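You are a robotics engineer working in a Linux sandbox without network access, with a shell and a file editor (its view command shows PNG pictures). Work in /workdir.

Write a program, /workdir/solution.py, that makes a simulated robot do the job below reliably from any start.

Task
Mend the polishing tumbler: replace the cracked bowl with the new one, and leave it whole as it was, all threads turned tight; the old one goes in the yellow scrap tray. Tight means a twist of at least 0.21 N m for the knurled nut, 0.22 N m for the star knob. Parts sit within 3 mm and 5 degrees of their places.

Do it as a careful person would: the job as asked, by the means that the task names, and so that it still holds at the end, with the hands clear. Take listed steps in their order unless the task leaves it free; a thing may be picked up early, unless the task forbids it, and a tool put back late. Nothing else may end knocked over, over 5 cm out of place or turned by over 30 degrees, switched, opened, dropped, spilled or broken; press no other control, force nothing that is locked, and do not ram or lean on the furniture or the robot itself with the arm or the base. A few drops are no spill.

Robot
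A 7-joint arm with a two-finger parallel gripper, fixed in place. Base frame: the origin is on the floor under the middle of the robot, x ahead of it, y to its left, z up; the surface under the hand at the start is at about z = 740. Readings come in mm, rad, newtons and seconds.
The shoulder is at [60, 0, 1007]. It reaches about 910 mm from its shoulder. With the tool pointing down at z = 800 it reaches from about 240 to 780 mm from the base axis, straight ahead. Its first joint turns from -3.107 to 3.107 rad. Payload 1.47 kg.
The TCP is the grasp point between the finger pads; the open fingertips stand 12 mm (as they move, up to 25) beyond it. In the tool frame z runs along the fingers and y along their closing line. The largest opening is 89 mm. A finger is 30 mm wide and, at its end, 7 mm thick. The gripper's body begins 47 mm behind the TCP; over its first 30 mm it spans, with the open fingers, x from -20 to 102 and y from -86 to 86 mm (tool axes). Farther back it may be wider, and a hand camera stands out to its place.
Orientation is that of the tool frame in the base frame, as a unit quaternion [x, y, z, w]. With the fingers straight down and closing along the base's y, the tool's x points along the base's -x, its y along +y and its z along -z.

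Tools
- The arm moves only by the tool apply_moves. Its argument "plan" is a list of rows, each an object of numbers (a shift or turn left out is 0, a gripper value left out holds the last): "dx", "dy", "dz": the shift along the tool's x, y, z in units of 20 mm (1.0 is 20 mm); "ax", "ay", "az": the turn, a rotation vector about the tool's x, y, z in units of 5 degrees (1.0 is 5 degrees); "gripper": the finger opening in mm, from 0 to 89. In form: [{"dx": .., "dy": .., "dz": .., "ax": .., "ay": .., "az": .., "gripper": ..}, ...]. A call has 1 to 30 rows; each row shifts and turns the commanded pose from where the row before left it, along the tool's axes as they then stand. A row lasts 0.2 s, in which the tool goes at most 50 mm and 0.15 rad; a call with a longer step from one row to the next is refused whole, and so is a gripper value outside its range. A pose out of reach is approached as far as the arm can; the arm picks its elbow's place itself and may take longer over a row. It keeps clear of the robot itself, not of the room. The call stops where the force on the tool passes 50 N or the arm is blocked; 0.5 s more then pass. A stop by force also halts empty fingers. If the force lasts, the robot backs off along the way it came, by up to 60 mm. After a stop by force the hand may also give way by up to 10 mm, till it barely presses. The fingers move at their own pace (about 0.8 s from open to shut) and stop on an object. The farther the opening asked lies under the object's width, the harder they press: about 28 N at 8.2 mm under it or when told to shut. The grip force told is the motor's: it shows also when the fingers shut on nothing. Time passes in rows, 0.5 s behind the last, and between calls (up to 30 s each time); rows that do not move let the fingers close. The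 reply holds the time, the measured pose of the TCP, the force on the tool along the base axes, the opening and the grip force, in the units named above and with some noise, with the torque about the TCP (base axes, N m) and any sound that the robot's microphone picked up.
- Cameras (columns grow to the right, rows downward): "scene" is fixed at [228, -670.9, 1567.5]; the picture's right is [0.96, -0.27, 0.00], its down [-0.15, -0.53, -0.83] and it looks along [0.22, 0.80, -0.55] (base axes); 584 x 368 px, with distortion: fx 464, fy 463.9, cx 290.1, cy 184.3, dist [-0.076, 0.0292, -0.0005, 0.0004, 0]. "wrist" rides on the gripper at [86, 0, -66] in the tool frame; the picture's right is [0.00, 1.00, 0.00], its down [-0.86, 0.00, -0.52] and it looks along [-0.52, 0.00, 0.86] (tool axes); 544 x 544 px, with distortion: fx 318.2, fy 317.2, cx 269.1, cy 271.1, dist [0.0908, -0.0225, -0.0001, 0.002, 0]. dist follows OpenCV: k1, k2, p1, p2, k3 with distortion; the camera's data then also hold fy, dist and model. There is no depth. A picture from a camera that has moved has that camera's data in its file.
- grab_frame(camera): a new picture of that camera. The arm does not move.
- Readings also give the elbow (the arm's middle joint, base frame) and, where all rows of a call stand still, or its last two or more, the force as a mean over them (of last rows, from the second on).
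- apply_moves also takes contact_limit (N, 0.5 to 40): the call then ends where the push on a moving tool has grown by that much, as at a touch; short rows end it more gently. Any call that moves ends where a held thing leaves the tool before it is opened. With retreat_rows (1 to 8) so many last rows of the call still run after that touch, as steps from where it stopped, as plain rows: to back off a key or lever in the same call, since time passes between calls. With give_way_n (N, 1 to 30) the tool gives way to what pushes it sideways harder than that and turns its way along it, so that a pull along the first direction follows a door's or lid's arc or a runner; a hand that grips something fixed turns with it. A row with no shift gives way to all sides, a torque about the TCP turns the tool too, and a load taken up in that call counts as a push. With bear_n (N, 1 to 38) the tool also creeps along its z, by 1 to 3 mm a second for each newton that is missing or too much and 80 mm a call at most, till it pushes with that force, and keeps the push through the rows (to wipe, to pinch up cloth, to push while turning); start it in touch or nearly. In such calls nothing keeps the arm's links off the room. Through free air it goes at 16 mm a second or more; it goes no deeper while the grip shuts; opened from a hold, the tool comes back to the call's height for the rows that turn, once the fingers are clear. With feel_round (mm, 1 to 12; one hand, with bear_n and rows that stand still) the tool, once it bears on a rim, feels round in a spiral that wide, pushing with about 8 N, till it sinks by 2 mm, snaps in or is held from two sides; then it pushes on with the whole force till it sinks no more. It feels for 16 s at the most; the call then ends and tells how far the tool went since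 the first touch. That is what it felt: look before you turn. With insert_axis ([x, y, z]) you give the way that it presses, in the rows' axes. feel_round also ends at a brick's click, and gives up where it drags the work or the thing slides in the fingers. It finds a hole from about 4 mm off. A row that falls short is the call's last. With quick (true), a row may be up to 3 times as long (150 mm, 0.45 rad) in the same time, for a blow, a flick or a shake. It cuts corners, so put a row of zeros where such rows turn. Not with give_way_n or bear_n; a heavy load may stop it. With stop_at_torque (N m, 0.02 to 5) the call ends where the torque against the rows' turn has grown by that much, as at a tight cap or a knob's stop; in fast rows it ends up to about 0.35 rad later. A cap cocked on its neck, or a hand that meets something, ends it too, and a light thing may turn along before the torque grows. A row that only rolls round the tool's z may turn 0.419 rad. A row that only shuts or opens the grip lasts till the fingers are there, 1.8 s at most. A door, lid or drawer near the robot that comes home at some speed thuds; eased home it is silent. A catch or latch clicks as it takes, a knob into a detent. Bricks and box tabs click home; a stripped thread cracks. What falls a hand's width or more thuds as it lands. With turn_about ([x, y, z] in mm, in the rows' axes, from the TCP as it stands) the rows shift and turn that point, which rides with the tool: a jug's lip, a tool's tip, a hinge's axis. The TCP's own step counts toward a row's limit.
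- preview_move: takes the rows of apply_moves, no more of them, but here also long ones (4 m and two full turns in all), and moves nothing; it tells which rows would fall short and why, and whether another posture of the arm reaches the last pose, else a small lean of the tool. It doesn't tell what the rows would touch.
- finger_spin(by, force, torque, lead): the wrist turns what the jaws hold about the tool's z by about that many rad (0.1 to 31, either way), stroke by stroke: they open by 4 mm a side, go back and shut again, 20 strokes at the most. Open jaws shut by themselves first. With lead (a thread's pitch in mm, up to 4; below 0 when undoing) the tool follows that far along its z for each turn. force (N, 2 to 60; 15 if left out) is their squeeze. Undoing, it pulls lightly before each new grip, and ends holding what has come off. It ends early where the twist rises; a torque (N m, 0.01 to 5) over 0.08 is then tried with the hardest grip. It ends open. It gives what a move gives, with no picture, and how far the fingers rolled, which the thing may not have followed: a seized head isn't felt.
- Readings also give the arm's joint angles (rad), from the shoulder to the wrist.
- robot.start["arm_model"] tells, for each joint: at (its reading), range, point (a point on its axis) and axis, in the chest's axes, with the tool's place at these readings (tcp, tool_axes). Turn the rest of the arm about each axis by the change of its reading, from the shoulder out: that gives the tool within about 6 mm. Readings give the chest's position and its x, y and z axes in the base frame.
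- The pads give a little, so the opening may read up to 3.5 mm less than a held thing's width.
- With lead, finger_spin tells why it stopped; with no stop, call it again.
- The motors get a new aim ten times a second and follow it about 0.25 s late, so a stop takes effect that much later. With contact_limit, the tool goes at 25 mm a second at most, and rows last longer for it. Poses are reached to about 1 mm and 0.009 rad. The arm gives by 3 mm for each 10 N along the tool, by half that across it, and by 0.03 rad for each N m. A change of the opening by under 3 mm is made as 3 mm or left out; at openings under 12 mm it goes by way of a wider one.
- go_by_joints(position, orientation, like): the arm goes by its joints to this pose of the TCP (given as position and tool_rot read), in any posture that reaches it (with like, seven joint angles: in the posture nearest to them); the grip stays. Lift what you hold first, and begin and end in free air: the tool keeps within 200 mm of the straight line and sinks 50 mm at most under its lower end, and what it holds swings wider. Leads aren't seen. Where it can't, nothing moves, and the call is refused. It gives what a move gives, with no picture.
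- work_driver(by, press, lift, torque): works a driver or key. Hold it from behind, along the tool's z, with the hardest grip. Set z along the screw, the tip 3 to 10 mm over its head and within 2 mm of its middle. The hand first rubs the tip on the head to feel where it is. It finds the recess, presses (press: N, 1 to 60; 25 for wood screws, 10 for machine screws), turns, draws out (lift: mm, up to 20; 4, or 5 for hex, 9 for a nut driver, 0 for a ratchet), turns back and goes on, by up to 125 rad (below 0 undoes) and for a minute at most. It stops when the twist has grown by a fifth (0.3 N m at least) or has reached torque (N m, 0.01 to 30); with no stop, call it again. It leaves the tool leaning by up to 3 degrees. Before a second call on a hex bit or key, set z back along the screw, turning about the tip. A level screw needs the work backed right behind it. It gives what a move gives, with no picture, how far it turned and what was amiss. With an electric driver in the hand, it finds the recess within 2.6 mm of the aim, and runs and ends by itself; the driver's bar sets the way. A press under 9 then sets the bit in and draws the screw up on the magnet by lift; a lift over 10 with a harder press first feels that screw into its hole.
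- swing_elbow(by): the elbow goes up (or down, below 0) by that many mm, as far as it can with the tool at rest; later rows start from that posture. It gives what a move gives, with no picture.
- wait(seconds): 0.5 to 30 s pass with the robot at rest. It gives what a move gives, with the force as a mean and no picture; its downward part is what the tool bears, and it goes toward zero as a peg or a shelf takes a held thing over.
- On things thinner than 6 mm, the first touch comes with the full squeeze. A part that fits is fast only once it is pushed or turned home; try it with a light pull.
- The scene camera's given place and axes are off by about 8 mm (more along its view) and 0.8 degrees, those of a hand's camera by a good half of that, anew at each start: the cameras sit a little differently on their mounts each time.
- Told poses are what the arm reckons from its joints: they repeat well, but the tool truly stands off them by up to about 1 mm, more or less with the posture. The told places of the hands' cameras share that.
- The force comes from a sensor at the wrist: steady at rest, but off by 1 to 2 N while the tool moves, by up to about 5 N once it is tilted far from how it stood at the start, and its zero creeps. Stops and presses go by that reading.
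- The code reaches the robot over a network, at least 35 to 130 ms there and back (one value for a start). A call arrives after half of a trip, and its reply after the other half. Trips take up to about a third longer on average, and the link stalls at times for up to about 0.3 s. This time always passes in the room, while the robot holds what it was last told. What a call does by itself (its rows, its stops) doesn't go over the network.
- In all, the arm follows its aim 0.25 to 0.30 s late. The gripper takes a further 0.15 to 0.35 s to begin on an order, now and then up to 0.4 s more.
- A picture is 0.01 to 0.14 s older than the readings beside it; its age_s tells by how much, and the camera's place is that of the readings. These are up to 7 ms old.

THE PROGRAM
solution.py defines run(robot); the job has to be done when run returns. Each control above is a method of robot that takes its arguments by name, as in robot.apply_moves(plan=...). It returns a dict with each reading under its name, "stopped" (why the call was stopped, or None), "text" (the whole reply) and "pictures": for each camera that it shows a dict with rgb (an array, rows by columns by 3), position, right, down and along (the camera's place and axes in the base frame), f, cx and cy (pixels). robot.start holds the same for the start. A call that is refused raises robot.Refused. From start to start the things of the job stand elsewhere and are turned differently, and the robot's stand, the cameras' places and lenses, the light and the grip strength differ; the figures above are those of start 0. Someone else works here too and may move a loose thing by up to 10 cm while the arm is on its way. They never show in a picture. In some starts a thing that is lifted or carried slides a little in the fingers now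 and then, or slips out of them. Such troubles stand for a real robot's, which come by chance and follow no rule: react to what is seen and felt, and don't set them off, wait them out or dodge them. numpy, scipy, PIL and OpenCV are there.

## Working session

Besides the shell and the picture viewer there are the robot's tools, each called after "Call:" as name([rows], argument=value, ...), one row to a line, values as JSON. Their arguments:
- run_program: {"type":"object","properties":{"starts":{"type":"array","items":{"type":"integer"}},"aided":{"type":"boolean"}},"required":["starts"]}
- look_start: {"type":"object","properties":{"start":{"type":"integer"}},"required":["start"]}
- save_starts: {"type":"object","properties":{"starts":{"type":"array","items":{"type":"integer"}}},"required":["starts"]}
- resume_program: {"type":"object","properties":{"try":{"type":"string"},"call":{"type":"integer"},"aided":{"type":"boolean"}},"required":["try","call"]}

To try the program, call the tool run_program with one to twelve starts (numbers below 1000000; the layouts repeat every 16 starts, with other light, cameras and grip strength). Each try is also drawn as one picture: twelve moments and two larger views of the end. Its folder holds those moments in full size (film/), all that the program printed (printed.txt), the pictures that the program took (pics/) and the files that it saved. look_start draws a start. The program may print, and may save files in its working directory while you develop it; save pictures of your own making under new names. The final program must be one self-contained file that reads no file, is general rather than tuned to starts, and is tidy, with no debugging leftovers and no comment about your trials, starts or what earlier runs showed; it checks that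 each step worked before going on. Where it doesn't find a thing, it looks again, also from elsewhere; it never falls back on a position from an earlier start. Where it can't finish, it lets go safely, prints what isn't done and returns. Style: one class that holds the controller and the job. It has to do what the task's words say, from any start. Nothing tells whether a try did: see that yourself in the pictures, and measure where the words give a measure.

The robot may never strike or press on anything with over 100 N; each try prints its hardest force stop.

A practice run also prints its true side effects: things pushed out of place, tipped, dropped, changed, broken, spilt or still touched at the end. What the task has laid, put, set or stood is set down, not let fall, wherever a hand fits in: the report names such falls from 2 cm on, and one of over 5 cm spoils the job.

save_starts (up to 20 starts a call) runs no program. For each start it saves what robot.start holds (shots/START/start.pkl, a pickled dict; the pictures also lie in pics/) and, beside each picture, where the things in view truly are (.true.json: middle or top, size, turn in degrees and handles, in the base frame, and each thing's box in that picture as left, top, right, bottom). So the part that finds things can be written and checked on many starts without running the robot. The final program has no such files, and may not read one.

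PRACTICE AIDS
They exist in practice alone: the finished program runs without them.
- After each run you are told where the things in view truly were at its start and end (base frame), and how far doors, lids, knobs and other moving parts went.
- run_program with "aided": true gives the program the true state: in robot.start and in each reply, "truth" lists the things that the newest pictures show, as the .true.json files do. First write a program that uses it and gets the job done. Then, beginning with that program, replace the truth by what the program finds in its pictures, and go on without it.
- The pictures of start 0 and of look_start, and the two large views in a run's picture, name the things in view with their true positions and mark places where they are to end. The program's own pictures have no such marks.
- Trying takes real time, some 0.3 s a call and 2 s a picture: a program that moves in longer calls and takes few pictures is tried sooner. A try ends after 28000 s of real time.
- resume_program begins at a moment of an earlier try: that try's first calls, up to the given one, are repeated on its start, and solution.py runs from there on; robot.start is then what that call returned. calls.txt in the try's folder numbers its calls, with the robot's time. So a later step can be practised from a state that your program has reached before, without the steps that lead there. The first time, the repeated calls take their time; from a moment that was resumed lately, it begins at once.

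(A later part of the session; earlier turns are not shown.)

```bash
cd /workdir/dev; sed -n 420,860p core.py
```

```text
                within = other.big and centre[2] >= other.at[2] + other.floor
                free &= np.linalg.norm(places - other.at[:2], axis=-1) > (BOSS if within else other.rim[0])
        return free

    def spot(self, view, part, foot, reach):
        """Looks for a level part within reach of a place: its foot and a score, or None."""
        step = max(0.7 * self.pixel_size(view, foot), part.rim[0] / 60, reach / 400)
        grid = self.grid(foot, part.rim[0] + reach + 4 * step, step)
        colours = self.plane(view, grid, foot[2] + part.face[2])
        span = part.face[0] / step, part.face[1] / step
        seen = self.ring_mean(np.isfinite(colours[..., 0]), *span)
        face = self.ring_mean(self.matches_part(colours, part), *span) / np.maximum(seen, 0.5)
        circles = [part.bore] if part.key == 'knob' else [part.rim] if part.big else [part.rim, part.bore]
        if part.bowl:
            circles.append((part.rim[0] - part.width, part.height))
        rings = np.mean([self.ring_score(self.plane(view, grid, foot[2] + rise), radius / step)
                         for radius, rise in circles], 0)
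        score = np.where(self.possible(view, part, grid, foot, reach) & (face > 0.5), rings * face, 0)
        best = np.unravel_index(score.argmax(), score.shape)
        if score[best] < (0.2 if part.big else 0.42):
            return None
        return SimpleNamespace(foot=self.refine(view, np.append(grid[best], foot[2]), circles), score=score[best])

    def patch(self, view, part, foot, reach):
        """Looks for a patch of a part's colour and size; a long one is the part on its side, with a heading."""
        grid = self.grid(foot, reach + 2 * part.rim[0], max(0.7 * self.pixel_size(view, foot), reach / 400))
        mask = self.matches_part(self.plane(view, grid, foot[2] + part.height), part)
        labels, count = ndimage.label(ndimage.binary_opening(ndimage.binary_closing(mask, iterations=2), iterations=2))
        finds = []
        for label in range(1, count + 1):
            points = grid[labels == label]
            middle, (spread, ways) = points.mean(0), np.linalg.eigh(np.cov(points.T))
            short, long = np.sqrt(14 * spread)
            error = abs(long / (2 * part.rim[0]) - 1)
            if error < 0.25 and short > 0.7 * part.height and self.possible(view, part, middle, foot, reach):
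                heading = np.arctan2(ways[1, 0], ways[0, 0]) if short < 0.78 * long else None
                finds.append(SimpleNamespace(foot=np.append(middle, foot[2]), score=0.85 - error, heading=heading))
        return max(finds, key=lambda find: find.score, default=None)

    def spot_best(self, views, part, foot, reach, any_lie=False):
        """The foot of a part, from the view that shows it best, or None."""
        finders = (self.spot, self.patch) if any_lie and not part.big else (self.spot,)
        finds = list(filter(None, (finder(view, part, foot, reach) for finder, view in product(finders, views))))
        return max(finds, key=lambda find: find.score).foot if finds else None

    def boxes(self, view, kind, grid):
        """Rectangles of a colour on a grid, each with how far its size is from the right one."""
        step = grid[1, 0, 0] - grid[0, 0, 0]
        mask = self.matches(self.plane(view, grid, kind['z']), kind['tint'], kind['shade'])
        passes = int(round(6 / step))
        labels, count = ndimage.label(ndimage.binary_opening(
            ndimage.binary_closing(mask, iterations=passes), iterations=passes))
        for label in range(1, count + 1):
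            corners = cv2.boxPoints(cv2.minAreaRect(grid[labels == label].astype(np.float32))).astype(float)
            short, long = sorted((corners[1] - corners[0], corners[2] - corners[1]), key=np.linalg.norm)
            error = np.abs(np.linalg.norm([long, short], axis=1) + step - kind['size']).sum()
            if error < 25:
                yield SimpleNamespace(centre=corners.mean(0), along=long / np.linalg.norm(long),
                                      size=kind['size'], error=error)

    def find_box(self, views, kind):
        """The tray or the rest, as the view from most nearly above shows it, or None."""
        finds = [(box.error + 0.1 * np.linalg.norm(box.centre - view.place[:2]), box, view)
                 for view in views for box in self.boxes(view, kind, self.cells)]
        if not finds:
            return None
        _, box, view = min(finds, key=lambda find: find[0])
        return next(self.boxes(view, kind, self.grid(box.centre, 160, 1.0)), box)

    # ----------------------------------------------------------------------- map

    def disc(self, centre, radius):
        return np.linalg.norm(self.cells - centre[:2], axis=2) < radius

    def box(self, box, margin=0.0):
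        local = (self.cells - box.centre) @ np.array([box.along, [-box.along[1], box.along[0]]]).T
        return (np.abs(local) < np.array(box.size) / 2 + margin).all(2)

    def hidden_by(self, view, centre, radius, top):
        """The bench cells that an upright cylinder hides from a view."""
        place = self.camera(view)[0]
        sight = (place[:2] - self.cells) * (top - BENCH) / (place[2] - BENCH)
        share = np.clip(np.sum((centre[:2] - self.cells) * sight, 2) / (np.sum(sight * sight, 2) + 1e-9), 0, 1)
        return np.linalg.norm(self.cells + share[..., None] * sight - centre[:2], axis=2) < radius

    def map_bench(self, views):
        """Marks where the bench is bare (or bears a known thing), and the air in front of it."""
        standing = [(self.axis, 78, STUD_TOP - 45), (self.axis, BOSS, STUD_TOP + 5)] + [
            (part.at, part.rim[0], part.at[2] + part.height)
            for part in self.parts.values() if not part.on_stud and not part.fallen]
        known = np.any([self.disc(centre, radius + 10) for centre, radius, _ in standing]
                       + [self.box(box, 10) for box in (self.tray, self.rest) if box], 0)
        beside = (self.distances(known) < 20) & ~known
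        votes = np.zeros(known.shape)
        for view in views:
            colours = self.plane(view, self.cells, BENCH)
            pixels = self.project(view, np.dstack([self.cells, np.full(known.shape, BENCH)])) / len(view.rgb)
            past_fingers = pixels[..., 1] < np.where(np.abs(pixels[..., 0] - 0.5) < 0.16, 0.85, 0.57)
            seen = ndimage.binary_erosion(np.isfinite(colours[..., 0]), iterations=6) & past_fingers & ~known
            for centre, radius, top in standing:
                seen &= ~self.hidden_by(view, centre, radius + 8, top)
            level, red, blue = self.tones(ndimage.gaussian_filter(colours, (0.7, 0.7, 0)))
            even = (np.hypot(*np.gradient(level)) < 0.03) & (-0.5 < level) & (level < 0.3)
            plain = seen & (np.hypot(red, blue) < 0.06) & (even | beside & (-0.6 < level) & (level < 0))
            labels = ndimage.label(ndimage.binary_opening(plain))[0]
            touching = np.bincount(labels[beside], minlength=labels.max() + 1) > 15
            votes += np.where(touching[labels] & (labels > 0), 1, -1) * seen
        self.votes = np.where(self.votes == 0, votes, self.votes)
        bare = ndimage.binary_closing((self.votes > 0) | known, iterations=2)
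        self.bare = bare if self.bare is None else self.bare | bare
        sector = np.round(np.degrees(self.bearing(self.cells)) * 2).astype(int) + 360
        distance = np.linalg.norm(self.cells - SHOULDER[:2], axis=2)
        nearest = np.full(721, np.inf)
        np.minimum.at(nearest, sector[self.bare], distance[self.bare])
        self.outside = ~self.bare & (distance < ndimage.maximum_filter1d(nearest, 3)[sector])

    def heights(self, but, floor):
        """Heights of all that rises over a floor, but for one part; strange things count as slopes.

        Where a part is to be laid, the places kept for lid and bowls count as taken, and the tumbler as whole.
        """
        strange = ~self.bare & ~self.outside
        top = np.where(strange, LEVELS[0] + 1.8 * CELL * ndimage.distance_transform_edt(strange), BENCH)
        tray = self.box(self.tray) & ~(self.box(self.tray, -9) & (floor == TRAY_FLOOR))
        laying = self.held or but.on_stud
        radii = (76, 70, PLATE_RADIUS + 2, 81 if laying or self.mounted() else 0,
                 BOSS if self.parts['lid'].on_stud else 10)
        things = [(tray, LEVELS[0])] + [(self.disc(self.axis, radius), level) for radius, level in zip(radii, LEVELS)]
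        if self.rest and floor < REST_TOP:
            things.append((self.box(self.rest), LEVELS[0]))
        for part in self.parts.values():
            entered = part is but.inside and not laying
            if part is not but and not entered and part.at is not None and (part.big and laying or not part.on_stud):
                radius = BOSS if part.key == 'lid' and floor > TRAY_FLOOR else part.rim[0] + 1
                things.append((self.disc(part.at, radius), LEVELS[1 if part.bowl else 0]))
        for mask, level in things:
            top[mask] = np.maximum(top[mask], level)
        return np.where(top > floor, top, BENCH)

    def distances(self, mask):
        return CELL * cv2.distanceTransform((~mask).astype(np.uint8), cv2.DIST_L2, cv2.DIST_MASK_PRECISE)

    def clearances(self, but, floor):
        """For each level, the distance from what rises to it (below 0 inside it)."""
        top = self.heights(but, floor)
        return [self.distances(top >= level) - self.distances(top < level) for level in LEVELS]

    def read(self, field, points):
        index = np.clip(np.rint((points[..., :2] - SHOULDER[:2]) / CELL).astype(int) + MAP_HALF, 0, 2 * MAP_HALF)
        return field[index[..., 0], index[..., 1]]

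    def hand_room(self, fields, point, roll, tilt, opening):
        """Least distance of hand, camera and forearm from things, for each TCP position."""
        half = opening / 2
        shape = np.array([(x, side * y, z) for side in (-1, 1) for x, y, z in (
            (-15, half + 7, 24), (15, half + 7, 24), (0, half + 7, 24), (-15, half, 24), (15, half, 24),
            (-18, half + 28, -12), (18, half + 28, -12), (-25, half + 45, -47), (25, half + 45, -47),
            (0, half + 52, -47), (60, 30, -47), (105, 25, -47), (-40, 45, -80), (-58, 20, -75), (-58, 20, -130))])
        hand = point[:, None] + shape @ self.attitude(point, roll, tilt).transpose(0, 2, 1)
        wrist = self.wrist(point, roll, tilt)
        flange = point - WRIST_BACK * self.attitude(point, roll, tilt)[..., 2]
        arm = np.stack([(point + flange) / 2, flange, wrist]
                       + [wrist + share * (SHOULDER + 150 * UP - wrist) for share in (0.1, 0.2)], 1)

        def room(points):
            beside = np.array([self.read(field, points) for field in fields])
            above = points[..., 2] - LEVELS[:, None, None]
            apart = np.hypot(np.maximum(beside, 0), np.maximum(above, 0))
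            return np.where(apart > 0, apart, np.maximum(beside, above)).min((0, 2))
        from_base = np.linalg.norm(flange[:, :2] - SHOULDER[:2], axis=1) - 230
        return np.min([room(hand), room(arm) - 50, from_base], 0)

    def choose(self, part, feet, grasps, rolls=np.linspace(-2.1, 2.1, 29), merit=0.0, sweep=(), least=1.0):
        """The place, among some, and the hand's stance that leave the most room for a part there."""
        feet, best, rise = np.atleast_2d(feet), None, 170 if part.key == 'lid' else 20
        fields = self.clearances(part, feet[0, 2])
        for (offset, tilt), roll in product(grasps, rolls):
            point = self.tcp_for(feet, offset, roll)
            stances = [(point, lean) for lean in (tilt, *sweep)]
            if tilt and part is self.held and not part.big:
                stances.append((feet + part.hold * UP, 0.0))
            reach = np.min([self.spare_reach(at + up * UP, roll, lean) for at, lean in stances for up in (0, rise)], 0)
            room = np.min([self.hand_room(fields, at, roll, lean, self.opening(part)) for at, lean in stances], 0)
            score = np.where((reach > 0) & (room > least), merit + np.minimum(room, 20) + 2 * np.minimum(room, 9)
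                             + 0.3 * np.minimum(reach, 10) - 45 * tilt - abs(roll), -np.inf)
            k = score.argmax()
            if np.isfinite(score[k]) and (best is None or score[k] > best.score):
                best = SimpleNamespace(score=score[k], foot=feet[k].copy(), point=point[k], room=room[k],
                                       roll=roll, tilt=tilt, offset=offset)
        return best

    def choose_berth(self, part, grasps, sweep=()):
        """Where to lay a part aside: a washer on the rest if it can be, else far from the bench's edge."""
        if self.rest and part.height < 10 and not part.fallen:
            taken = self.heights(part, REST_TOP) > BENCH
            feet = np.array([[*(self.rest.centre + slot * self.rest.along), REST_TOP] for slot in REST_SLOTS])
            feet = feet[self.read(self.distances(taken), feet) > part.rim[0] + 6]
            berth = len(feet) and self.choose(part, feet, grasps)
            if berth:
                return berth
        taken, inland = self.heights(part, BENCH) > BENCH, self.distances(self.outside)
        room = np.minimum(self.distances(taken) - part.rim[0], inland - min(part.rim[0] + 15, 45))
        away = np.linalg.norm(self.cells - self.axis, axis=2)
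        merit = 1.5 * np.minimum(room, 22) + 0.2 * np.minimum(inland, 90 if part.big else 170) - 0.06 * away
        usable = (room > 3) & (np.linalg.norm(self.cells - SHOULDER[:2], axis=2) < 790)
        sparse = np.s_[::2, ::2] if part.big else np.s_[::4, ::4]
        places, merit = self.cells[sparse][usable[sparse]], merit[sparse][usable[sparse]]
        feet = np.column_stack([places, np.full(len(places), BENCH)])
        rolls = np.linspace(-1.5, 1.5, 11) if len(sweep) else np.linspace(-2.1, 2.1, 15)
        berth = len(feet) and self.choose(part, feet, grasps, rolls, merit, sweep)
        if not berth:
            raise RuntimeError(f'there is no room for the {part.name}')
        return berth

    # -------------------------------------------------------------------- survey

    def overview(self, bearings):
        views = []
        if not self.held:
            self.grip(89)
        for angle in np.radians(bearings):
            self.travel(np.append(SHOULDER[:2] + 490 * self.yaw(angle)[:2, 0], BENCH + 490), 0.0, 0.45)
            views.append(self.look())
        return views

    def look_round(self, place):
        return self.overview(np.degrees(self.bearing(place)) + np.array([22, 0, -22]))

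    def look_down(self, place):
        """The view from straight above a place, with the hand empty."""
        point = np.append(place[:2] - 63 * self.yaw(self.bearing(place))[:2, 0], CRUISE + 20)
        self.travel(self.within_reach(point, 0.0, 0.3), 0.0, 0.3)
        self.grip(89)
        return self.look()

    def survey(self):
        """Finds tumbler, tray, rest and new bowl, calibrates the camera and maps the bench."""
        lid, new = self.parts['lid'], self.parts['new']
        self.send(self.rows_up(np.clip(BENCH + 400 - self.point[2], 0, 150)), contact_limit=15)
        self.anchor(np.append(SHOULDER[:2] + 490 * self.yaw(np.radians(64))[:2, 0], BENCH + 490),
                    0.0, 0.45, like=[1.0, 0.1, 0.0, 1.2, 0.0, 1.6, 0.0])
        views = []
        for bearings in ((64, 38, 12), (-15, -45), (50, 85)):
            views += self.overview(bearings)
            upper = np.concatenate([view.log[:len(view.log) // 2:4, ::4].reshape(-1, 3) for view in views])
            grey = upper[np.ptp(upper, axis=1) < 0.2]
            self.bench_colour = np.median(grey[grey.mean(1) > np.percentile(grey.mean(1), 50)], axis=0)
            self.tray = self.find_box(views, TRAY)
            if not self.tray:
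                continue
            border = self.box(self.tray, 45) & ~self.box(self.tray, 25)
            near = np.concatenate([self.plane(view, self.cells, BENCH)[border] for view in views])
            shade = near.mean(1)
            self.bench_colour = np.median(near[np.abs(shade - np.nanpercentile(shade, 75)) < 0.3], axis=0)
            tumbler = self.spot_best(views, lid, np.append(self.tray.centre, lid.seat), 500)
            new.at = self.spot_best(views, new, np.append(self.tray.centre, BENCH), 700)
            if tumbler is not None and new.at is not None:
                break
        else:
            raise RuntimeError('the tumbler, the new bowl and the tray were not all found')
        self.axis = tumbler[:2]
        self.calibrate()
        self.tray, self.rest = self.find_box(views, TRAY) or self.tray, self.find_box(views, REST)
        closer = self.spot_best(views, new, new.at, 40)
        new.at = new.at if closer is None else closer
        self.map_bench(views)

    def calibrate(self):
        """Fits the camera's mount and the stud's axis to the lid's rim, seen from all round."""
        lid, knob = self.parts['lid'], self.parts['knob']
        radius, height = lid.rim[0], lid.seat + lid.rim[1]
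        views, rims = [], []
        for inward, rise, roll in ((70, 60, 0), (0, 9, -2.2), (0, 9, -0.75), (0, 9, 0.75), (40, -5, 1.5), (0, 9, 2.2)):
            place = self.axis - inward * self.yaw(self.bearing(self.axis))[:2, 0]
            self.travel(np.append(place, CRUISE + rise), roll)
            view = self.look()
            centre, score = max((self.circle(view, np.append(self.axis, height + error), radius, 35)
                                 for error in range(-16, 17, 4)), key=lambda found: found[1])
            if score > 0.45:
                views.append(view)
                rims.append(self.outline(view, centre, radius, 2.5, 90))
        if len(views) < 5:
            raise LookupError('the tumbler is not where it was')

        def misfit(x):
            mount = np.append(x[:3], x[3:6] / 100)
            return np.concatenate([x[:6] * np.repeat([0.01, 0.05], 3)] + [
                np.linalg.norm(self.meet(view, rays, height, mount) - x[6:], axis=1) - radius
                for view, rays in zip(views, rims)])
        fit = least_squares(misfit, np.append(np.zeros(6), self.axis), loss='soft_l1', f_scale=0.5)
        fit = least_squares(misfit, fit.x, loss='cauchy', f_scale=0.2)
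        if np.median(np.abs(fit.fun)) > 0.4:
            raise LookupError('the views of the tumbler disagree')
        self.mount, self.axis = np.append(fit.x[:3], fit.x[3:6] / 100), fit.x[6:]
        error = self.touch_top(knob, np.append(self.axis, knob.seat))
        self.datum += error
        self.point = self.point - error * UP

    def touch_top(self, part, foot):
        """Feels how far the top of a small part, beside its collar, stands over its proper height."""
        top = foot[2] + part.height + self.fingertip(21)
        clear = top + max(20, 2 * part.rim[0] + 6 - part.height)
        self.move(self.rows_to([*foot[:2], clear], self.stance()[0], 0.0) + [dict(gripper=21.0)])
        touched = self.feel(top - 12)
        error = self.point[2] - top + 0.3
        self.move(self.rows_up(clear + 5 - self.point[2]))
        if not touched:
            raise LookupError(f'the {part.name} was not felt')
        return error

    # ------------------------------------------------------------------ handling

    @staticmethod
    def opening(part):
        return part.width + (27 if part.bowl else 18 if part.key == 'lid' else 7 if part.inside else 12)

    @staticmethod
    def grasps(part, tilts):
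        """The ways to hold a part: its foot from the TCP, along the hand's level axes, and the tilt.

        A leaning finger keeps its lower corner off the floor, and takes a low part near that corner.
        """
        ways = []
        for tilt, aside in product(tilts, (RIM_GRIP, -RIM_GRIP) if part.bowl else (0.0,)):
            dip = 0.0 if part.on_stud and not part.big else FINGER_HALF * np.sin(tilt)
            back = 12 * np.sin(tilt) if part.bowl else max(dip - part.height / 4, 0) / max(np.tan(tilt), 0.01)
            drop = PAD * (1 - np.cos(tilt)) - dip - part.hold
            ways.append((np.array([PAD * np.sin(tilt) - back, aside, drop]), tilt))
        return ways

    def present_grasp(self):
        return [(self.held.offset, self.stance()[1])]

    def mounted(self):
        """The parts on the stud, from the top down."""
        return [part for part in self.parts.values() if part.on_stud]

    @staticmethod
    def stud_roll(part, offset, tilt):
        """The roll for a part without a thread over the stud; a bowl's is such that the hand is on the near side."""
        return np.sign(offset[1]) * (np.pi / 2 if tilt < 0.2 else 0.9) if part.bowl else 0.0

    def hand_to_bench(self):
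        """The measured TCP and the hand's level axes."""
        point, frame = self.pose()
        return point, self.yaw(np.arctan2(frame[0, 1], -frame[1, 1]))

    def follow_stud(self, view):
        """Keeps the axis up to date from the stud's tip."""
        tip, score = self.circle(view, np.append(self.axis, STUD_TOP), 2.0, 2.5)
        if score > 0.5 and not self.parts['knob'].on_stud:
            self.axis = tip[:2]

    def find_tumbler(self, view):
        """Checks by the rim of lid, bowl or plate that the tumbler stands where it did."""
        top = next((part for part in self.mounted() if part.big), None)
        if top:
            foot = self.spot_best([view], top, np.append(self.axis, top.seat), 120)
        else:
            foot, score = self.circle(view, np.append(self.axis, self.parts['new'].seat), PLATE_RADIUS, 120)
            foot = foot if score > 0.45 else None
        if foot is None:
            return False
        if np.linalg.norm(foot[:2] - self.axis) < 3:
            return True
        self.axis = foot[:2]
        return False

    def bowl_was_moved(self, view):
        """Keeps the place of the waiting new bowl up to date, and tells whether it has changed."""
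        new = self.parts['new']
        found = None if new.on_stud or new is self.held else self.spot(view, new, new.at, 130)
        moved = found is not None and np.linalg.norm(found.foot - new.at) > 10
        if moved:
            new.at = found.foot
        return moved

    def over_stud(self, roll, z=CRUISE):
        """Brings the hand over the stud, and gives the view from there."""
        for attempt in range(4):
            self.travel(np.append(self.axis, z if attempt != 1 else z + 80), roll)
            view = self.look()
            if self.find_tumbler(view) and attempt != 1:
                self.follow_stud(view)
                return view
        raise RuntimeError('the tumbler was lost from sight')

    def carry(self, point, roll, tilt):
        """Takes the held part to a point; a small one goes no higher than it takes to clear things."""
        if self.held.big:
            self.travel(point, roll, tilt)
            return
        start, goal = np.array([*self.point[:2], *self.stance()]), np.array([*point[:2], roll, tilt])
        way = np.linspace(start, goal, int(max(np.hypot(*(goal - start)[:2]) / 22, abs(goal - start)[2] / 0.22)) + 2)
        fields, levels = self.clearances(self.held, BENCH), np.arange(CRUISE, BENCH + HOVER + 25, -5)
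        lowest = []
        for x, y, *stance in way:
            column = self.within_reach([(x, y, z) for z in levels], *stance)
            room = self.hand_room(fields, column, *stance, self.held.width)
            lowest.append(levels[max(np.cumprod(room > 18).sum() - 1, 0)])
        lowest = ndimage.maximum_filter1d(lowest, 3)
        lowest = np.minimum(np.maximum.accumulate(lowest), np.maximum.accumulate(lowest[::-1])[::-1])
        rows = []
        for (x, y, *stance), z in zip(way, lowest):
            rows += self.rows_to([x, y, z], *stance)
        self.move(rows + self.rows_to(point, roll, tilt))

    def close_on(self, part, offset):
        self.grip(part.shut)
        if part.shut and part.fallen and not self.holds(part):
            self.grip(0)
        if not self.holds(part):
            self.grip(self.opening(part))
            raise LookupError(f'the {part.name} was missed')
        self.held, part.offset = part, offset

    def let_go(self, part):
        self.held = None
        self.send([dict(gripper=part.width + 1), dict(gripper=float(self.opening(part)))])

    def slide(self, z, slack, spare=0.0):
        """Slides the held part along the stud to within slack of a height, easing it past the threads.

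        A stop that stays after three tries may lie farther off by spare.
        """
        way, line = np.sign(z - self.point[2]), self.point
        for attempt in range(9):
            if not self.feel(z, 5.0) or way * (z - self.point[2]) < slack + spare * (attempt > 2):
                return True
            ease = self.give_way()
            if np.linalg.norm(ease) > 0.25:
                line = place = self.point + 0.7 * ease / np.linalg.norm(ease)
            else:
                place = line + (0.8 + 0.1 * attempt) * self.yaw(2.4 * attempt)[:, 0]
            self.move(self.rows_up(-2 * way) + self.rows(np.append(place[:2], self.point[2])))
        return False

    def unscrew(self, part):
        """Turns the held nut or knob, stroke by stroke, till a light pull finds it free."""
        self.held = None
        rows = self.rows_roll(-0.4, 0.1) + self.rows_roll(0.4 - 2 * ROLL_LIMIT)
```

```bash
cd /workdir/dev; sed -n 860,1280p core.py
```

```text
        rows = self.rows_roll(-0.4, 0.1) + self.rows_roll(0.4 - 2 * ROLL_LIMIT)
        for _ in range(16):
            self.move(rows + self.rows_up(4.2) + [{}])
            if not self.holds(part):
                raise LookupError(f'the {part.name} was missed')
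            back = self.point + self.give_way() + (STROKE_RISE - 4.2) * UP
            if self.force()[2] > -2.0:
                self.held = part
                if not self.feel(self.point[2] + 7, 5.0):
                    return
                self.held = None
            rows = (self.rows(back) + [dict(gripper=self.opening(part))] + self.rows_roll(2 * ROLL_LIMIT)
                    + [dict(gripper=0.0)] + self.rows_roll(-2 * ROLL_LIMIT))
        raise RuntimeError(f'the {part.name} does not come off')

    def take_off(self, part):
        """Takes the topmost part off the stud; the hand leans where the stud would meet its palm."""
        self.grip(self.opening(part))
        depth = STUD_TOP - part.seat - part.hold + PAD
        tilt = 0.0 if part.bowl or depth < PALM_BACK + PAD else np.arccos((PALM_BACK + PAD) / depth)
        offset = self.grasps(part, [tilt])[0][0]
        if part.key in ('lid', 'new'):
            berth = self.choose_berth(part, self.grasps(part, PICK_TILTS if part.bowl else LID_TILTS))
            offset, tilt = berth.offset, berth.tilt
        roll = ROLL_LIMIT if part.thread else self.stud_roll(part, offset, tilt)
        self.over_stud(roll)
        point = self.tcp_for(np.append(self.axis, part.seat), offset, roll)
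        self.settle([*point[:2], CRUISE - 8], roll, tilt)
        if self.feel(point[2], 4.0) and self.point[2] > point[2] + 1.5:
            raise LookupError(f'the hand was stopped on its way to the {part.name}')
        self.close_on(part, offset)
        self.move(self.rows(self.point + self.give_way()))
        if part.thread:
            self.unscrew(part)
        if not self.slide(STUD_TOP - offset[2] + 8, 4):
            raise RuntimeError(f'the {part.name} is stuck on the stud')
        part.on_stud = False

    def out_of_reach(self, part, why):
        """Marks a part as one to fetch when the stud has been stripped; gives the error to raise."""
        part.stranded = bool(self.mounted())
        part.tried.clear()
        return LookupError(f'the {part.name} {why}')

    def look_for(self, part, last):
        """Roughly where a lost part lies: on the tumbler, near its last place, on the lid, in a bowl, anywhere."""
        holders = [] if part.big else [other for other in self.parts.values() if other.big]
        places = [(np.append(self.axis, other.seat + other.floor), 65, other) for other in holders if other.on_stud][:1]
        places += [(last, 150, None)]
        places += [(other.at + other.floor * UP, 65, other) for other in holders if not other.on_stud]
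        for centre, reach, holder in places:
            part.inside = holder if holder and holder.bowl else None
            foot = self.spot_best([self.look_down(centre)], part, centre, reach, any_lie=True)
            if foot is not None:
                return foot
        part.inside = None
        return self.spot_best(self.look_round(self.axis), part, last, 600, any_lie=True)

    def search(self, part):
        """Finds a lost part, on the stud or elsewhere, and how it lies."""
        last = np.append(self.axis if part.on_stud else part.at[:2], BENCH)
        self.grip(self.opening(part))
        view = self.look_down(self.axis)
        self.find_tumbler(view)
        part.on_stud = bool(self.spot(view, part, np.append(self.axis, part.seat), 5))
        if part.on_stud:
            return
        part.at, part.fallen = last, not part.big
        foot = self.look_for(part, last)
        if foot is None:
            raise self.out_of_reach(part, 'cannot be found')
        if part.inside and part.inside.on_stud:
            raise self.out_of_reach(part, 'lies in the bowl')
        foot[2] = max([foot[2]] + [z for box, z in ((self.tray, TRAY_FLOOR), (self.rest, REST_TOP))
                                   if box and self.read(self.box(box), foot)])
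        view = self.look_down(foot)
        found = self.spot(view, part, foot, 25)
        patch = None if part.big else self.patch(view, part, foot, 25)
        if patch and (part.thread or not found):
            found = patch
        if not found:
            part.decoys.append(foot)
            raise LookupError(f'what looked like the {part.name} is something else')
        part.at, part.heading = found.foot, getattr(found, 'heading', None)
        bowl = part.inside and self.spot(view, part.inside, part.inside.at, 30)
        if bowl:
            part.inside.at = bowl.foot
        self.map_bench([view])

    def trough_roll(self, part):
        """The roll at which the hand points from the axis of a bowl to the part that lies in it."""
        spoke = part.at - part.inside.at
        return (self.bearing(part.at) - np.arctan2(spoke[1], spoke[0]) + np.pi) % (2 * np.pi) - np.pi

    def choose_grasp(self, part):
        """A grasp on a loose part, unlike those that failed; one on its side is taken by its rim if it can be."""
        if part.inside:
            offset, tilt = self.grasps(part, [TROUGH_TILT])[0]
            spoke = np.linalg.norm((part.at - part.inside.at)[:2])
            offset[0] = max(offset[0], spoke + PAD * np.sin(tilt) - TROUGH_GRIP)
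            roll = self.trough_roll(part)
            grasp = abs(roll) < ROLL_LIMIT and self.choose(part, part.at, [(offset, tilt)], [roll], least=-12)
            if grasp:
                return grasp
            self.transfer(part.inside, lambda bowl: self.turn_bowl(bowl, roll))
            raise LookupError(f'the bowl had to be turned to get at the {part.name}')
        tilts = PICK_TILTS if part.big or part.fallen else (0.0,)
        choices = [np.linspace(-2.1, 2.1, 29)]
        if part.heading is not None:
            choices.insert(0, self.bearing(part.at) - part.heading + np.pi * np.arange(-2, 3))
        for rolls in choices:
            rolls = [roll for roll in rolls
                     if abs(roll) < ROLL_LIMIT and all(abs(roll - other) > 0.4 for other in part.tried)]
            grasp = self.choose(part, part.at, self.grasps(part, tilts), rolls, least=-12)
            if grasp:
                return grasp
        raise self.out_of_reach(part, 'is out of reach')

    def hover_over(self, part):
        """Brings the open hand over a loose part, where it is seen again; gives the grasp."""
        self.grip(self.opening(part))
        for _ in range(3):
            grasp = self.choose_grasp(part)
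            hover = grasp.point + HOVER * UP
            if grasp.room > 8:
                self.travel(hover, grasp.roll, grasp.tilt)
            else:
                self.travel([*hover[:2], max(hover[2], CRUISE)], grasp.roll, grasp.tilt)
                self.approach(part, grasp, hover)
            found = part.heading is None and self.spot(self.look(), part, part.at, 30)
            if not found and part.fallen:
                return grasp
            if not found:
                break
            moved, part.at = np.linalg.norm(found.foot - part.at), found.foot
            if moved < 6:
                return grasp
        raise LookupError(f'the {part.name} is not where it was')

    def approach(self, part, grasp, point, short=0.0):
        """Goes gently toward a loose part; a touch may leave the hand that much short of the point."""
        if not self.send(self.rows_to(point, grasp.roll, grasp.tilt), contact_limit=4.0):
            return
        if self.point[2] > point[2] + short:
            part.tried.append(grasp.roll)
            self.feel(self.point[2] + 30, 8.0)
            raise LookupError(f'the hand was stopped on its way to the {part.name}')
        self.move(self.rows_up(1.5))

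    def pick_up(self, part):
        """Takes a part that lies loose."""
        grasp = self.hover_over(part)
        point = self.tcp_for(part.at, grasp.offset, grasp.roll)
        self.settle(point + (HOVER - 2) * UP, grasp.roll, grasp.tilt)
        self.approach(part, grasp, point, 13 if part.fallen else 2)
        part.tried.append(grasp.roll)
        self.close_on(part, grasp.offset)
        part.tried.clear()
        self.move(self.rows_up(15))

    def weigh_up(self, part, view):
        """Measures how the part lies in the fingers; one that has slid down seems nearer to the camera."""
        point, axes = self.hand_to_bench()
        foot = point + axes @ part.offset
        if part.big:
            bore, score = self.circle(view, foot + part.bore[1] * UP, part.bore[0], 10)
            found = bore - part.bore[1] * UP if score > 0.4 else None
        else:
            found = self.spot_best([view], part, foot, 10)
        if found is not None:
            sight = found + part.bore[1] * UP - self.camera(view)[0]
            slid = sight * ((foot - found)[:2] @ sight[:2]) / (sight[:2] @ sight[:2] + 15 ** 2)
            part.offset = axes.T @ (found + slid * (part.big or slid[2] < -3) - point)

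    def set_down(self, part, berth):
        """Lowers the held part till it stands, and lets go."""
        self.carry(berth.point + HOVER * UP, berth.roll, berth.tilt)
        view = self.look()
        if self.bowl_was_moved(view) and not self.choose(part, berth.foot, self.present_grasp(), [berth.roll]):
            return False
        if not part.fallen:
            self.weigh_up(part, view)
        point = self.tcp_for(berth.foot, part.offset, berth.roll)
        self.move(self.rows_to(point + (HOVER - 10) * UP, berth.roll, berth.tilt))
        rows = self.rows_to(point + 15 * UP, berth.roll, berth.tilt)
        early = self.send(rows, contact_limit=4.0)
        self.check_hold()
        if early or not self.feel(point[2] - 10):
            self.move(self.rows_up(30))
            return False
        part.at, part.inside = berth.foot, None
        self.let_go(part)
        self.move(self.rows_to(self.point + 45 * UP, berth.roll, berth.tilt))
        return True

    def lay_aside(self, part, sweep=()):
        """Sets the held part on a free place, with room for the hand to lean by the sweep's tilts."""
        for _ in range(4):
            berth = self.choose_berth(part, self.present_grasp(), sweep)
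            if self.set_down(part, berth):
                return berth
            self.bare &= ~self.disc(berth.foot, part.rim[0])
            if berth.foot[2] > BENCH:
                self.bare &= ~self.box(self.rest)
                self.rest = None
        raise RuntimeError(f'the {part.name} could not be laid aside')

    def scrap(self, part):
        """Sets the part in the middle of the tray, and looks whether it stands there."""
        for _ in range(3):
            berth = self.choose(part, np.append(self.tray.centre, TRAY_FLOOR), self.present_grasp())
            if berth and self.set_down(part, berth):
                break
            self.tray = self.find_box(self.look_round(self.tray.centre), TRAY) or self.tray
        else:
            raise RuntimeError(f'the {part.name} could not be put in the tray')
        views = self.overview([np.degrees(self.bearing(self.tray.centre))])
        self.tray = self.find_box(views, TRAY) or self.tray
        foot = self.spot_best(views, part, part.at, 120)
        part.at = part.at if foot is None else foot
        if np.linalg.norm(part.at[:2] - self.tray.centre) > 20:
            raise LookupError(f'the {part.name} is not in the middle of the tray')
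        part.done = True

    def turn_bowl(self, bowl, angle):
        """Sets the held bowl down where it stood, turned as nearly as can be by an angle."""
        wanted = self.stance()[0] - angle
        for roll in sorted(np.linspace(-2.1, 2.1, 29), key=lambda roll: -np.cos(roll - wanted)):
            berth = self.choose(bowl, bowl.at, self.present_grasp(), [roll])
            if berth and self.set_down(bowl, berth):
                return
        self.lay_aside(bowl)

    def topple(self, part, roll, middle):
        """Gives a loose part, whose middle is that high, a quarter turn about the fingers' closing line."""
        first, last = TOPPLE_TILTS
        aside = (middle - 2) / np.sin(first) - FINGER_HALF
        offsets = [np.array([aside * np.cos(tilt) + PAD * np.sin(tilt), 0,
                             -PAD * np.cos(tilt) - FINGER_HALF * abs(np.sin(tilt)) - 2]) for tilt in TOPPLE_TILTS]
        take, leave = (self.tcp_for(part.at, offset, roll) for offset in offsets)
        self.grip(self.opening(part))
        self.move(self.rows_to(take + 40 * UP, roll, first))
        self.settle(take + 30 * UP, roll, first)
        self.feel(take[2])
        self.close_on(part, offsets[0])
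        self.move(self.rows_up(20) + self.rows_to(leave + 18 * UP, roll, last) + self.rows_up(-9) + [{}])
        self.feel(leave[2] - 6, 3.5)
        self.let_go(part)
        self.move(self.rows_up(45))

    def set_upright(self, part):
        """Sets the held part on a free place and turns it over till it lies flat, and any collar down."""
        flat, by_rim = not part.thread and part.heading is None, self.reading['finger_gap'] > part.width - 5
        roll = self.lay_aside(part, () if flat else TOPPLE_TILTS).roll
        for _ in range(5 if by_rim else 0):
            excess = 0.0 if flat else self.touch_top(part, part.at)
            if abs(excess) < 2:
                part.fallen, part.heading = False, None
                return
            self.topple(part, roll, part.rim[0] if excess > 0 else (part.height + excess) / 2)
            patch = self.patch(self.look_down(part.at), part, part.at, 10)
            if not patch:
                break
            part.at = patch.foot
            self.grip(self.opening(part))
            self.travel(part.at + (part.hold + HOVER) * UP, roll)
        raise LookupError(f'the {part.name} does not lie upright')

    def hangs_on_stud(self):
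        """Whether the held part meets the stud when it is pushed sideways."""
        start = self.point
        self.move(self.rows_up(3) + self.rows(self.point + 3 * self.frame[:, 1]) + [{}])
        push = -self.force() @ self.frame[:, 1]
        self.move(self.rows(start + 3 * UP) + self.rows(start))
        return push > 1.0

    def thread_on(self, part):
        """Threads the held part on the stud and lowers it to its seat or thread; tells whether it went."""
        tilt = self.stance()[1]
        roll = -ROLL_LIMIT if part.thread else self.stud_roll(part, part.offset, tilt)
        hover = np.append(self.axis, STUD_TOP + (12 if part.big else 40))
        self.carry(self.tcp_for(hover, part.offset, roll), roll, tilt)
        view = self.look()
        if not part.big:
            if not self.find_tumbler(view):
                return False
            self.follow_stud(view)
        self.weigh_up(part, view)
        above = self.tcp_for(np.append(self.axis, STUD_TOP + 8), part.offset, roll)
        self.settle(above, roll, tilt)
        seated = part.seat + part.thread - part.offset[2]
        lowest = seated - 4 if part.bowl else max(seated - 4, STUD_TOP - PALM_BACK)
        slack = max(seated + 3 - lowest, 1.5)
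        if self.slide(lowest, slack, 7):
            if self.point[2] < lowest + slack and not part.big or self.hangs_on_stud():
                return True
        if not self.slide(above[2], 4):
            raise RuntimeError(f'the {part.name} is stuck on the stud')
        return False

    def put_on(self, part):
        if part.fallen:
            self.set_upright(part)
            self.pick_up(part)
        if not any(self.thread_on(part) for _ in range(3)):
            self.lay_aside(part)
            raise LookupError(f'the {part.name} did not go on the stud')
        part.on_stud = True
        self.let_go(part)
        if part.thread:
            self.screw_tight(part)
            self.move(self.rows_up(15))
            if self.touch_top(part, np.append(self.axis, part.seat)) > 2.0:
                raise LookupError(f'the {part.name} jammed before it was down')
        else:
            self.move(self.rows_up(max(CRUISE - self.point[2], 0)))
        part.done = True

    def screw_tight(self, part):
        """Turns the nut or knob down, stroke by stroke, till it takes the whole torque."""
        point = np.append(self.axis, part.seat + part.thread + part.hold)
        for _ in range(18):
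            self.move([dict(gripper=self.opening(part))] + self.rows_roll(-ROLL_LIMIT - self.stance()[0])
                      + self.rows_to(point, -ROLL_LIMIT, 0.0) + [dict(gripper=0.0)] + self.rows_up(-1.0))
            if not self.send(self.rows_roll(2 * ROLL_LIMIT), stop_at_torque=0.1):
                point = point + self.give_way()
                point[2] = max(point[2] - STROKE_RISE, part.seat + part.hold)
                continue
            self.reading = self.robot.finger_spin(by=1.5, force=25.0, torque=TIGHT, lead=PITCH)
            self.take_aim()
            if 'torque' in (self.reading['stopped'] or ''):
                return
        part.fallen = True
        raise LookupError(f'the {part.name} does not tighten')

    # ----------------------------------------------------------------------- job

    def transfer(self, part, deliver):
        """Fetches a part and delivers it, anew if it is missed or lost on the way, unless it is stranded."""
        lost, part.stranded, part.done = part.fallen or part.stranded, False, False
        for _ in range(7):
            try:
                if lost:
                    self.search(part)
                if part.on_stud:
                    self.take_off(part)
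                else:
                    self.pick_up(part)
                deliver(part)
                return
            except LookupError as trouble:
                print(f'{trouble}; ' + ('stripping the stud to get at it' if part.stranded else 'looking for it again'))
                lost = True
            if part.stranded:
                return
        raise RuntimeError(f'the {part.name} could not be moved')

    def next_step(self):
        """The part to move next and how to deliver it, or None when the job is done."""
        old, mounted = self.parts['old'], self.mounted()
        stranded = [part for part in self.parts.values() if part.stranded]
        if stranded or old.on_stud:
            part = (mounted or stranded)[0]
            return part, self.scrap if part is old else self.lay_aside
        waiting = [part for part in self.parts.values() if not part.done]
        return (waiting[-1], self.scrap if waiting[-1] is old else self.put_on) if waiting else None

    def get_ready(self):
        for _ in range(3):
            try:
                self.survey()
                break
            except LookupError as trouble:
                print(f'{trouble}; looking again')
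        else:
            raise RuntimeError('the tumbler could not be located')
        lid, self.parts['old'].at = self.parts['lid'], np.append(self.tray.centre, TRAY_FLOOR)
        lid.at = self.choose_berth(lid, self.grasps(lid, LID_TILTS)).foot

    def give_up(self):
        """Lays aside what is held, or else lowers it till it stands, and clears the hand."""
        self.take_aim()
        point, axes = self.hand_to_bench()
        if self.held:
            foot = point + axes @ self.held.offset
            if foot[2] > STUD_TOP or np.linalg.norm(foot[:2] - self.axis) > 15:
                with suppress(LookupError, RuntimeError, self.robot.Refused):
                    self.lay_aside(self.held)
        with suppress(self.robot.Refused):
            self.take_aim()
            if self.held:
                self.held = None
                self.feel(BENCH + 20)
            self.grip(min(self.reading['finger_gap'] + 14, 89))
            self.feel(max(self.point[2], CRUISE + 50), 8.0)

    def mend(self):
        try:
            self.get_ready()
            for _ in range(60):
                step = self.next_step()
                if not step:
                    break
                self.transfer(*step)
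            else:
                raise RuntimeError('parts keep getting lost')
            self.move(self.rows_to(self.point + 60 * UP, *self.stance()))
            print('The tumbler is mended.')
        except (LookupError, RuntimeError, self.robot.Refused) as trouble:
            steps = [('scrap' if part.key == 'old' else 'fit') + ' the ' + part.name
                     for part in reversed(self.parts.values()) if not part.done]
            print(f'Stopped: {trouble}. Not done: ' + (', '.join(steps) or 'clear the hand') + '.')
            self.give_up()


def run(robot):
    TumblerMender(robot).mend()
```

```bash
cd /workdir/dev; cat harness.py x_chaos.py build.sh tr.sh; cat /tmp/sub.py; cat replay.py; ls ../runs | tail -12
```

```text
# ======================= development harness =======================
import pickle, traceback, time
class Spy:
    def __init__(s, robot, log):
        s._r, s._log, s.start, s.Refused, s.calls, s.truth = robot, log, robot.start, robot.Refused, [], {}
        s._see(robot.start)
    def _see(s, r):
        for t in r.get('truth') or []: s.truth[t['name']] = t
    def __getattr__(s, name):
        def call(**kw):
            try: r = getattr(s._r, name)(**kw)
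            except s.Refused as e:
                s._log(f'REFUSED {name} {e}'); s.calls.append((name, kw, str(e))); raise
            slim = dict(r)
            if r.get('pictures'): slim['pictures'] = {c: {k: v for k, v in p.items() if k != 'rgb'} for c, p in r['pictures'].items()}
            s.calls.append((name, kw, slim)); s._see(r)
            if name == 'grab_frame': s._log(f'  #{len(s.calls)} pic')
            else:
                skip = ('time_s','position','tool_rot','ft_','finger_gap','grip_force','joint angles','elbow','chest','joints allow','mean force','stops so far','stopped')
                extra = ' | '.join(x for x in r['text'].split('\n') if not x.startswith(skip))
                opt = {k: v for k, v in kw.items() if k not in ('plan', 'position', 'orientation', 'like')}
                s._log(f"  #{len(s.calls)} {name[:5]}{len(kw.get('plan', ''))} {opt or ''} t{r['time_s']} p{r['position']} F{r['ft_force']} Tz{r['ft_torque'][2]} g{r['finger_gap']} j7 {r['joint angles'][6]} {(r['stopped'] or '')[:60]} {extra[:200]}")
            return r
        return call
def fmt(x):
    if isinstance(x, np.ndarray): return str(np.round(x, 2).tolist()) if x.size < 10 else 'arr'
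    if isinstance(x, SimpleNamespace):
        return x.key if hasattr(x, 'key') else 'view' if hasattr(x, 'lens') else '{' + ' '.join(f'{k}={fmt(v)}' for k, v in vars(x).items()) + '}'
    if isinstance(x, (list, tuple)): return '(' + ','.join(map(fmt, x[:4])) + ')'
    if isinstance(x, (float, np.floating)): return f'{x:.2f}'
    return getattr(x, '__name__', None) or str(x)
def traced(robot, lines):
    spy = Spy(robot, lines.append)
    m = TumblerMender(spy)
    def wrap(name):
        f = getattr(m, name)
        def g(*a, **k):
            if name in ('transfer',): lines.append(f'== {name} {fmt(a)}')
            try: r = f(*a, **k)
            except Exception as e:
                if name in ('take_off', 'pick_up', 'put_on', 'lay_aside', 'scrap', 'survey'): lines.append(f'!! {name}: {e!r}')
                raise
            note = ''
            if name == 'weigh_up': note = 'offset ' + fmt(a[0].offset)
            if name in ('follow_stud', 'calibrate'): note = f'axis {fmt(m.axis)}' + (f' mount {fmt(m.mount*[1,1,1,100,100,100])} datum {m.datum:.2f}' if name == 'calibrate' else '')
            if name == 'feel': note = 'err ' + fmt(m.pose()[0] - m.point)
            if name not in ('take_off', 'pick_up', 'put_on', 'lay_aside', 'scrap', 'survey', 'transfer'):
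                lines.append(f' {name} {fmt(a[1:] if name in ("spot", "circle", "find_box") and False else a)[:70]} -> {fmt(r)} {note}')
            return r
        g.__name__ = name
        setattr(m, name, g)
    for name in ('transfer', 'take_off', 'pick_up', 'put_on', 'lay_aside', 'scrap', 'survey', 'spot', 'weigh_up', 'follow_stud', 'calibrate', 'choose', 'find_box', 'feel') + EXTRA_TRACE:
        if hasattr(m, name): wrap(name)
    return spy, m
EXTRA_TRACE = ('slide', 'touch_top', 'hangs_on_stud', 'search', 'patch', 'topple', 'set_upright', 'trough_roll', 'turn_bowl')
def job(m): m.mend()
def run(robot):
    lines = []
    spy, m = traced(robot, lines)
    try: job(m)
    except Exception:
        lines.append(traceback.format_exc()); print(traceback.format_exc()[-500:])
    open('trace.txt', 'w').write('\n'.join(lines))
    start = {k: v for k, v in robot.start.items() if k != 'pictures'}
    pickle.dump(dict(start=start, calls=spy.calls), open('calls.pkl', 'wb'))
    print('t', m.reading['time_s'], 'calls', len(spy.calls))

def job(m):
    """practice only: opens the fingers at random points of carries"""
    spy=m.robot
    m.get_ready()
    rng=np.random.default_rng(int(m.axis[0]*1000+m.axis[1]*10))
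    small=['knob','fibre','nut','steel','cushion']
    plan={(rng.choice(small[2:]),bool(rng.random()<0.5)):'bowl'}
    while len(plan)<3: plan.setdefault((rng.choice(small),bool(rng.random()<0.5)),'any')
    phase=[False]; send0=m.send; transfer0=m.transfer; carry0=m.carry; armed=[False]
    def transfer(part,deliver):
        phase[0]=deliver.__name__=='put_on'
        return transfer0(part,deliver)
    def say(p,how): print(f'DROP {p.key} {how} {"on" if phase[0] else "off"} #{len(spy.calls)} d{np.linalg.norm(m.point[:2]-m.axis):.0f} z{m.point[2]:.0f}')
    def carry(point,roll,tilt):
        p=m.held; how=plan.pop((p.key,phase[0]),None)
        if how=='bowl':
            a=rng.uniform(-np.pi,np.pi)
            m.travel(np.append(m.axis+rng.uniform(25,60)*np.array([np.cos(a),np.sin(a)]),CRUISE),0.0,m.stance()[1])
            say(p,how); m.grip(m.opening(p)); m.check_hold()
        armed[0]=how=='any'
        return carry0(point,roll,tilt)
    def send(rows,**limits):
        if armed[0]:
            armed[0]=False; p=m.held; k=int(rng.integers(0,max(len(rows)-2,1)))
            rows=[dict(r) for r in rows[:k+3]]+[{}]; rows[k]['gripper']=float(m.opening(p))
            for first in range(0,len(rows),30): m.reading=spy.apply_moves(plan=rows[first:first+30])
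            m.take_aim(); say(p,'any')
            return 'dropped'
        return send0(rows,**limits)
    m.send=send; m.transfer=transfer; m.carry=carry
    m.get_ready=lambda:None
    m.mend()
#!/bin/sh
# build.sh [extra.py]: development build of solution.py
cd /workdir/dev; cat core.py harness.py $1 > ../solution.py; python3 -m py_compile ../solution.py
#!/bin/sh
# tr.sh RUN [grep-args]: compact trace
cat /workdir/runs/$1/trace.txt | sed 's/stopped in row \([0-9]*\): the force on the tool changed.*/CONTACT/; s/{.contact_limit.: \([0-9.]*\)}/cl\1/; s/stopped in row \([0-9]*\): the torque grew.*/TORQUE\1/; s/{.stop_at_torque.: \([0-9.]*\)}/tq\1/; s/, /,/g' | cut -c1-${2:-170}
s=open('/workdir/dev/core.py').read()
def sub(a,b):
    global s
    assert s.count(a)==1,(s.count(a),a)
    s=s.replace(a,b)
def between(a,b,new):
    global s
    assert s.count(a)==1,(s.count(a),a)
    i=s.index(a); j=s.index(b,i); s=s[:i]+new+s[j:]
def save(): open('/workdir/dev/core.py','w').write(s)
import pickle, cv2, sys, glob, numpy as np
class End(BaseException): pass
class Fake:
    class Refused(Exception): pass
    def __init__(s,run,upto=None):
        s.dir=glob.glob(f'/workdir/runs/{run}')[0]; d=pickle.load(open(s.dir+'/calls.pkl','rb')); s.start=d['start']; s.calls=d['calls']; s.n=0; s.upto=upto
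        s.pics=sorted(f for f in glob.glob(s.dir+'/pics/*_wrist.png') if not f.endswith('/000_wrist.png')); s.pics.sort(key=lambda f:int(f.split('/')[-1].split('_')[0]))
        idx=[i for i,c in enumerate(s.calls) if c[0]=='grab_frame' and c[1]['camera']=='wrist']; s.file=dict(zip(idx,s.pics[-len(idx):]))
    def reply(s,i):
        r=s.calls[i][2]
        if isinstance(r,str): raise s.Refused(r)
        if i in s.file: r=dict(r); r['pictures']={'wrist':dict(r['pictures']['wrist'],rgb=cv2.imread(s.file[i])[...,::-1])}
        return r
    def __getattr__(s,name):
        def call(**kw):
            if s.n>=len(s.calls) or s.calls[s.n][0]!=name or (s.upto and s.n>=s.upto): raise End(f'at {s.n}: {name}')
            s.n+=1; return s.reply(s.n-1)
        return call
def load(extra=''):
    g={}; exec(compile(open('/workdir/dev/core.py').read()+open('/workdir/dev/harness.py').read()+extra,'sol','exec'),g); return g
def replay(run,upto=None):
    g=load(); lines=[]; f=Fake(run,upto); spy,m=g['traced'](f,lines)
    try: m.mend()
    except End as e: lines.append(str(e))
    return m,f,lines,g
def view(m,f,n):
    """the view of call number n (1-based)"""
    class R:
        def grab_frame(s,camera): return f.reply(n-1)
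    old=m.robot; m.robot=R(); v=m.look(); m.robot=old; return v
026_start32
026_start33
026_start35
026_start38
027_start32
027_start33
027_start34
027_start35
027_start36
027_start37
027_start38
027_start39
```

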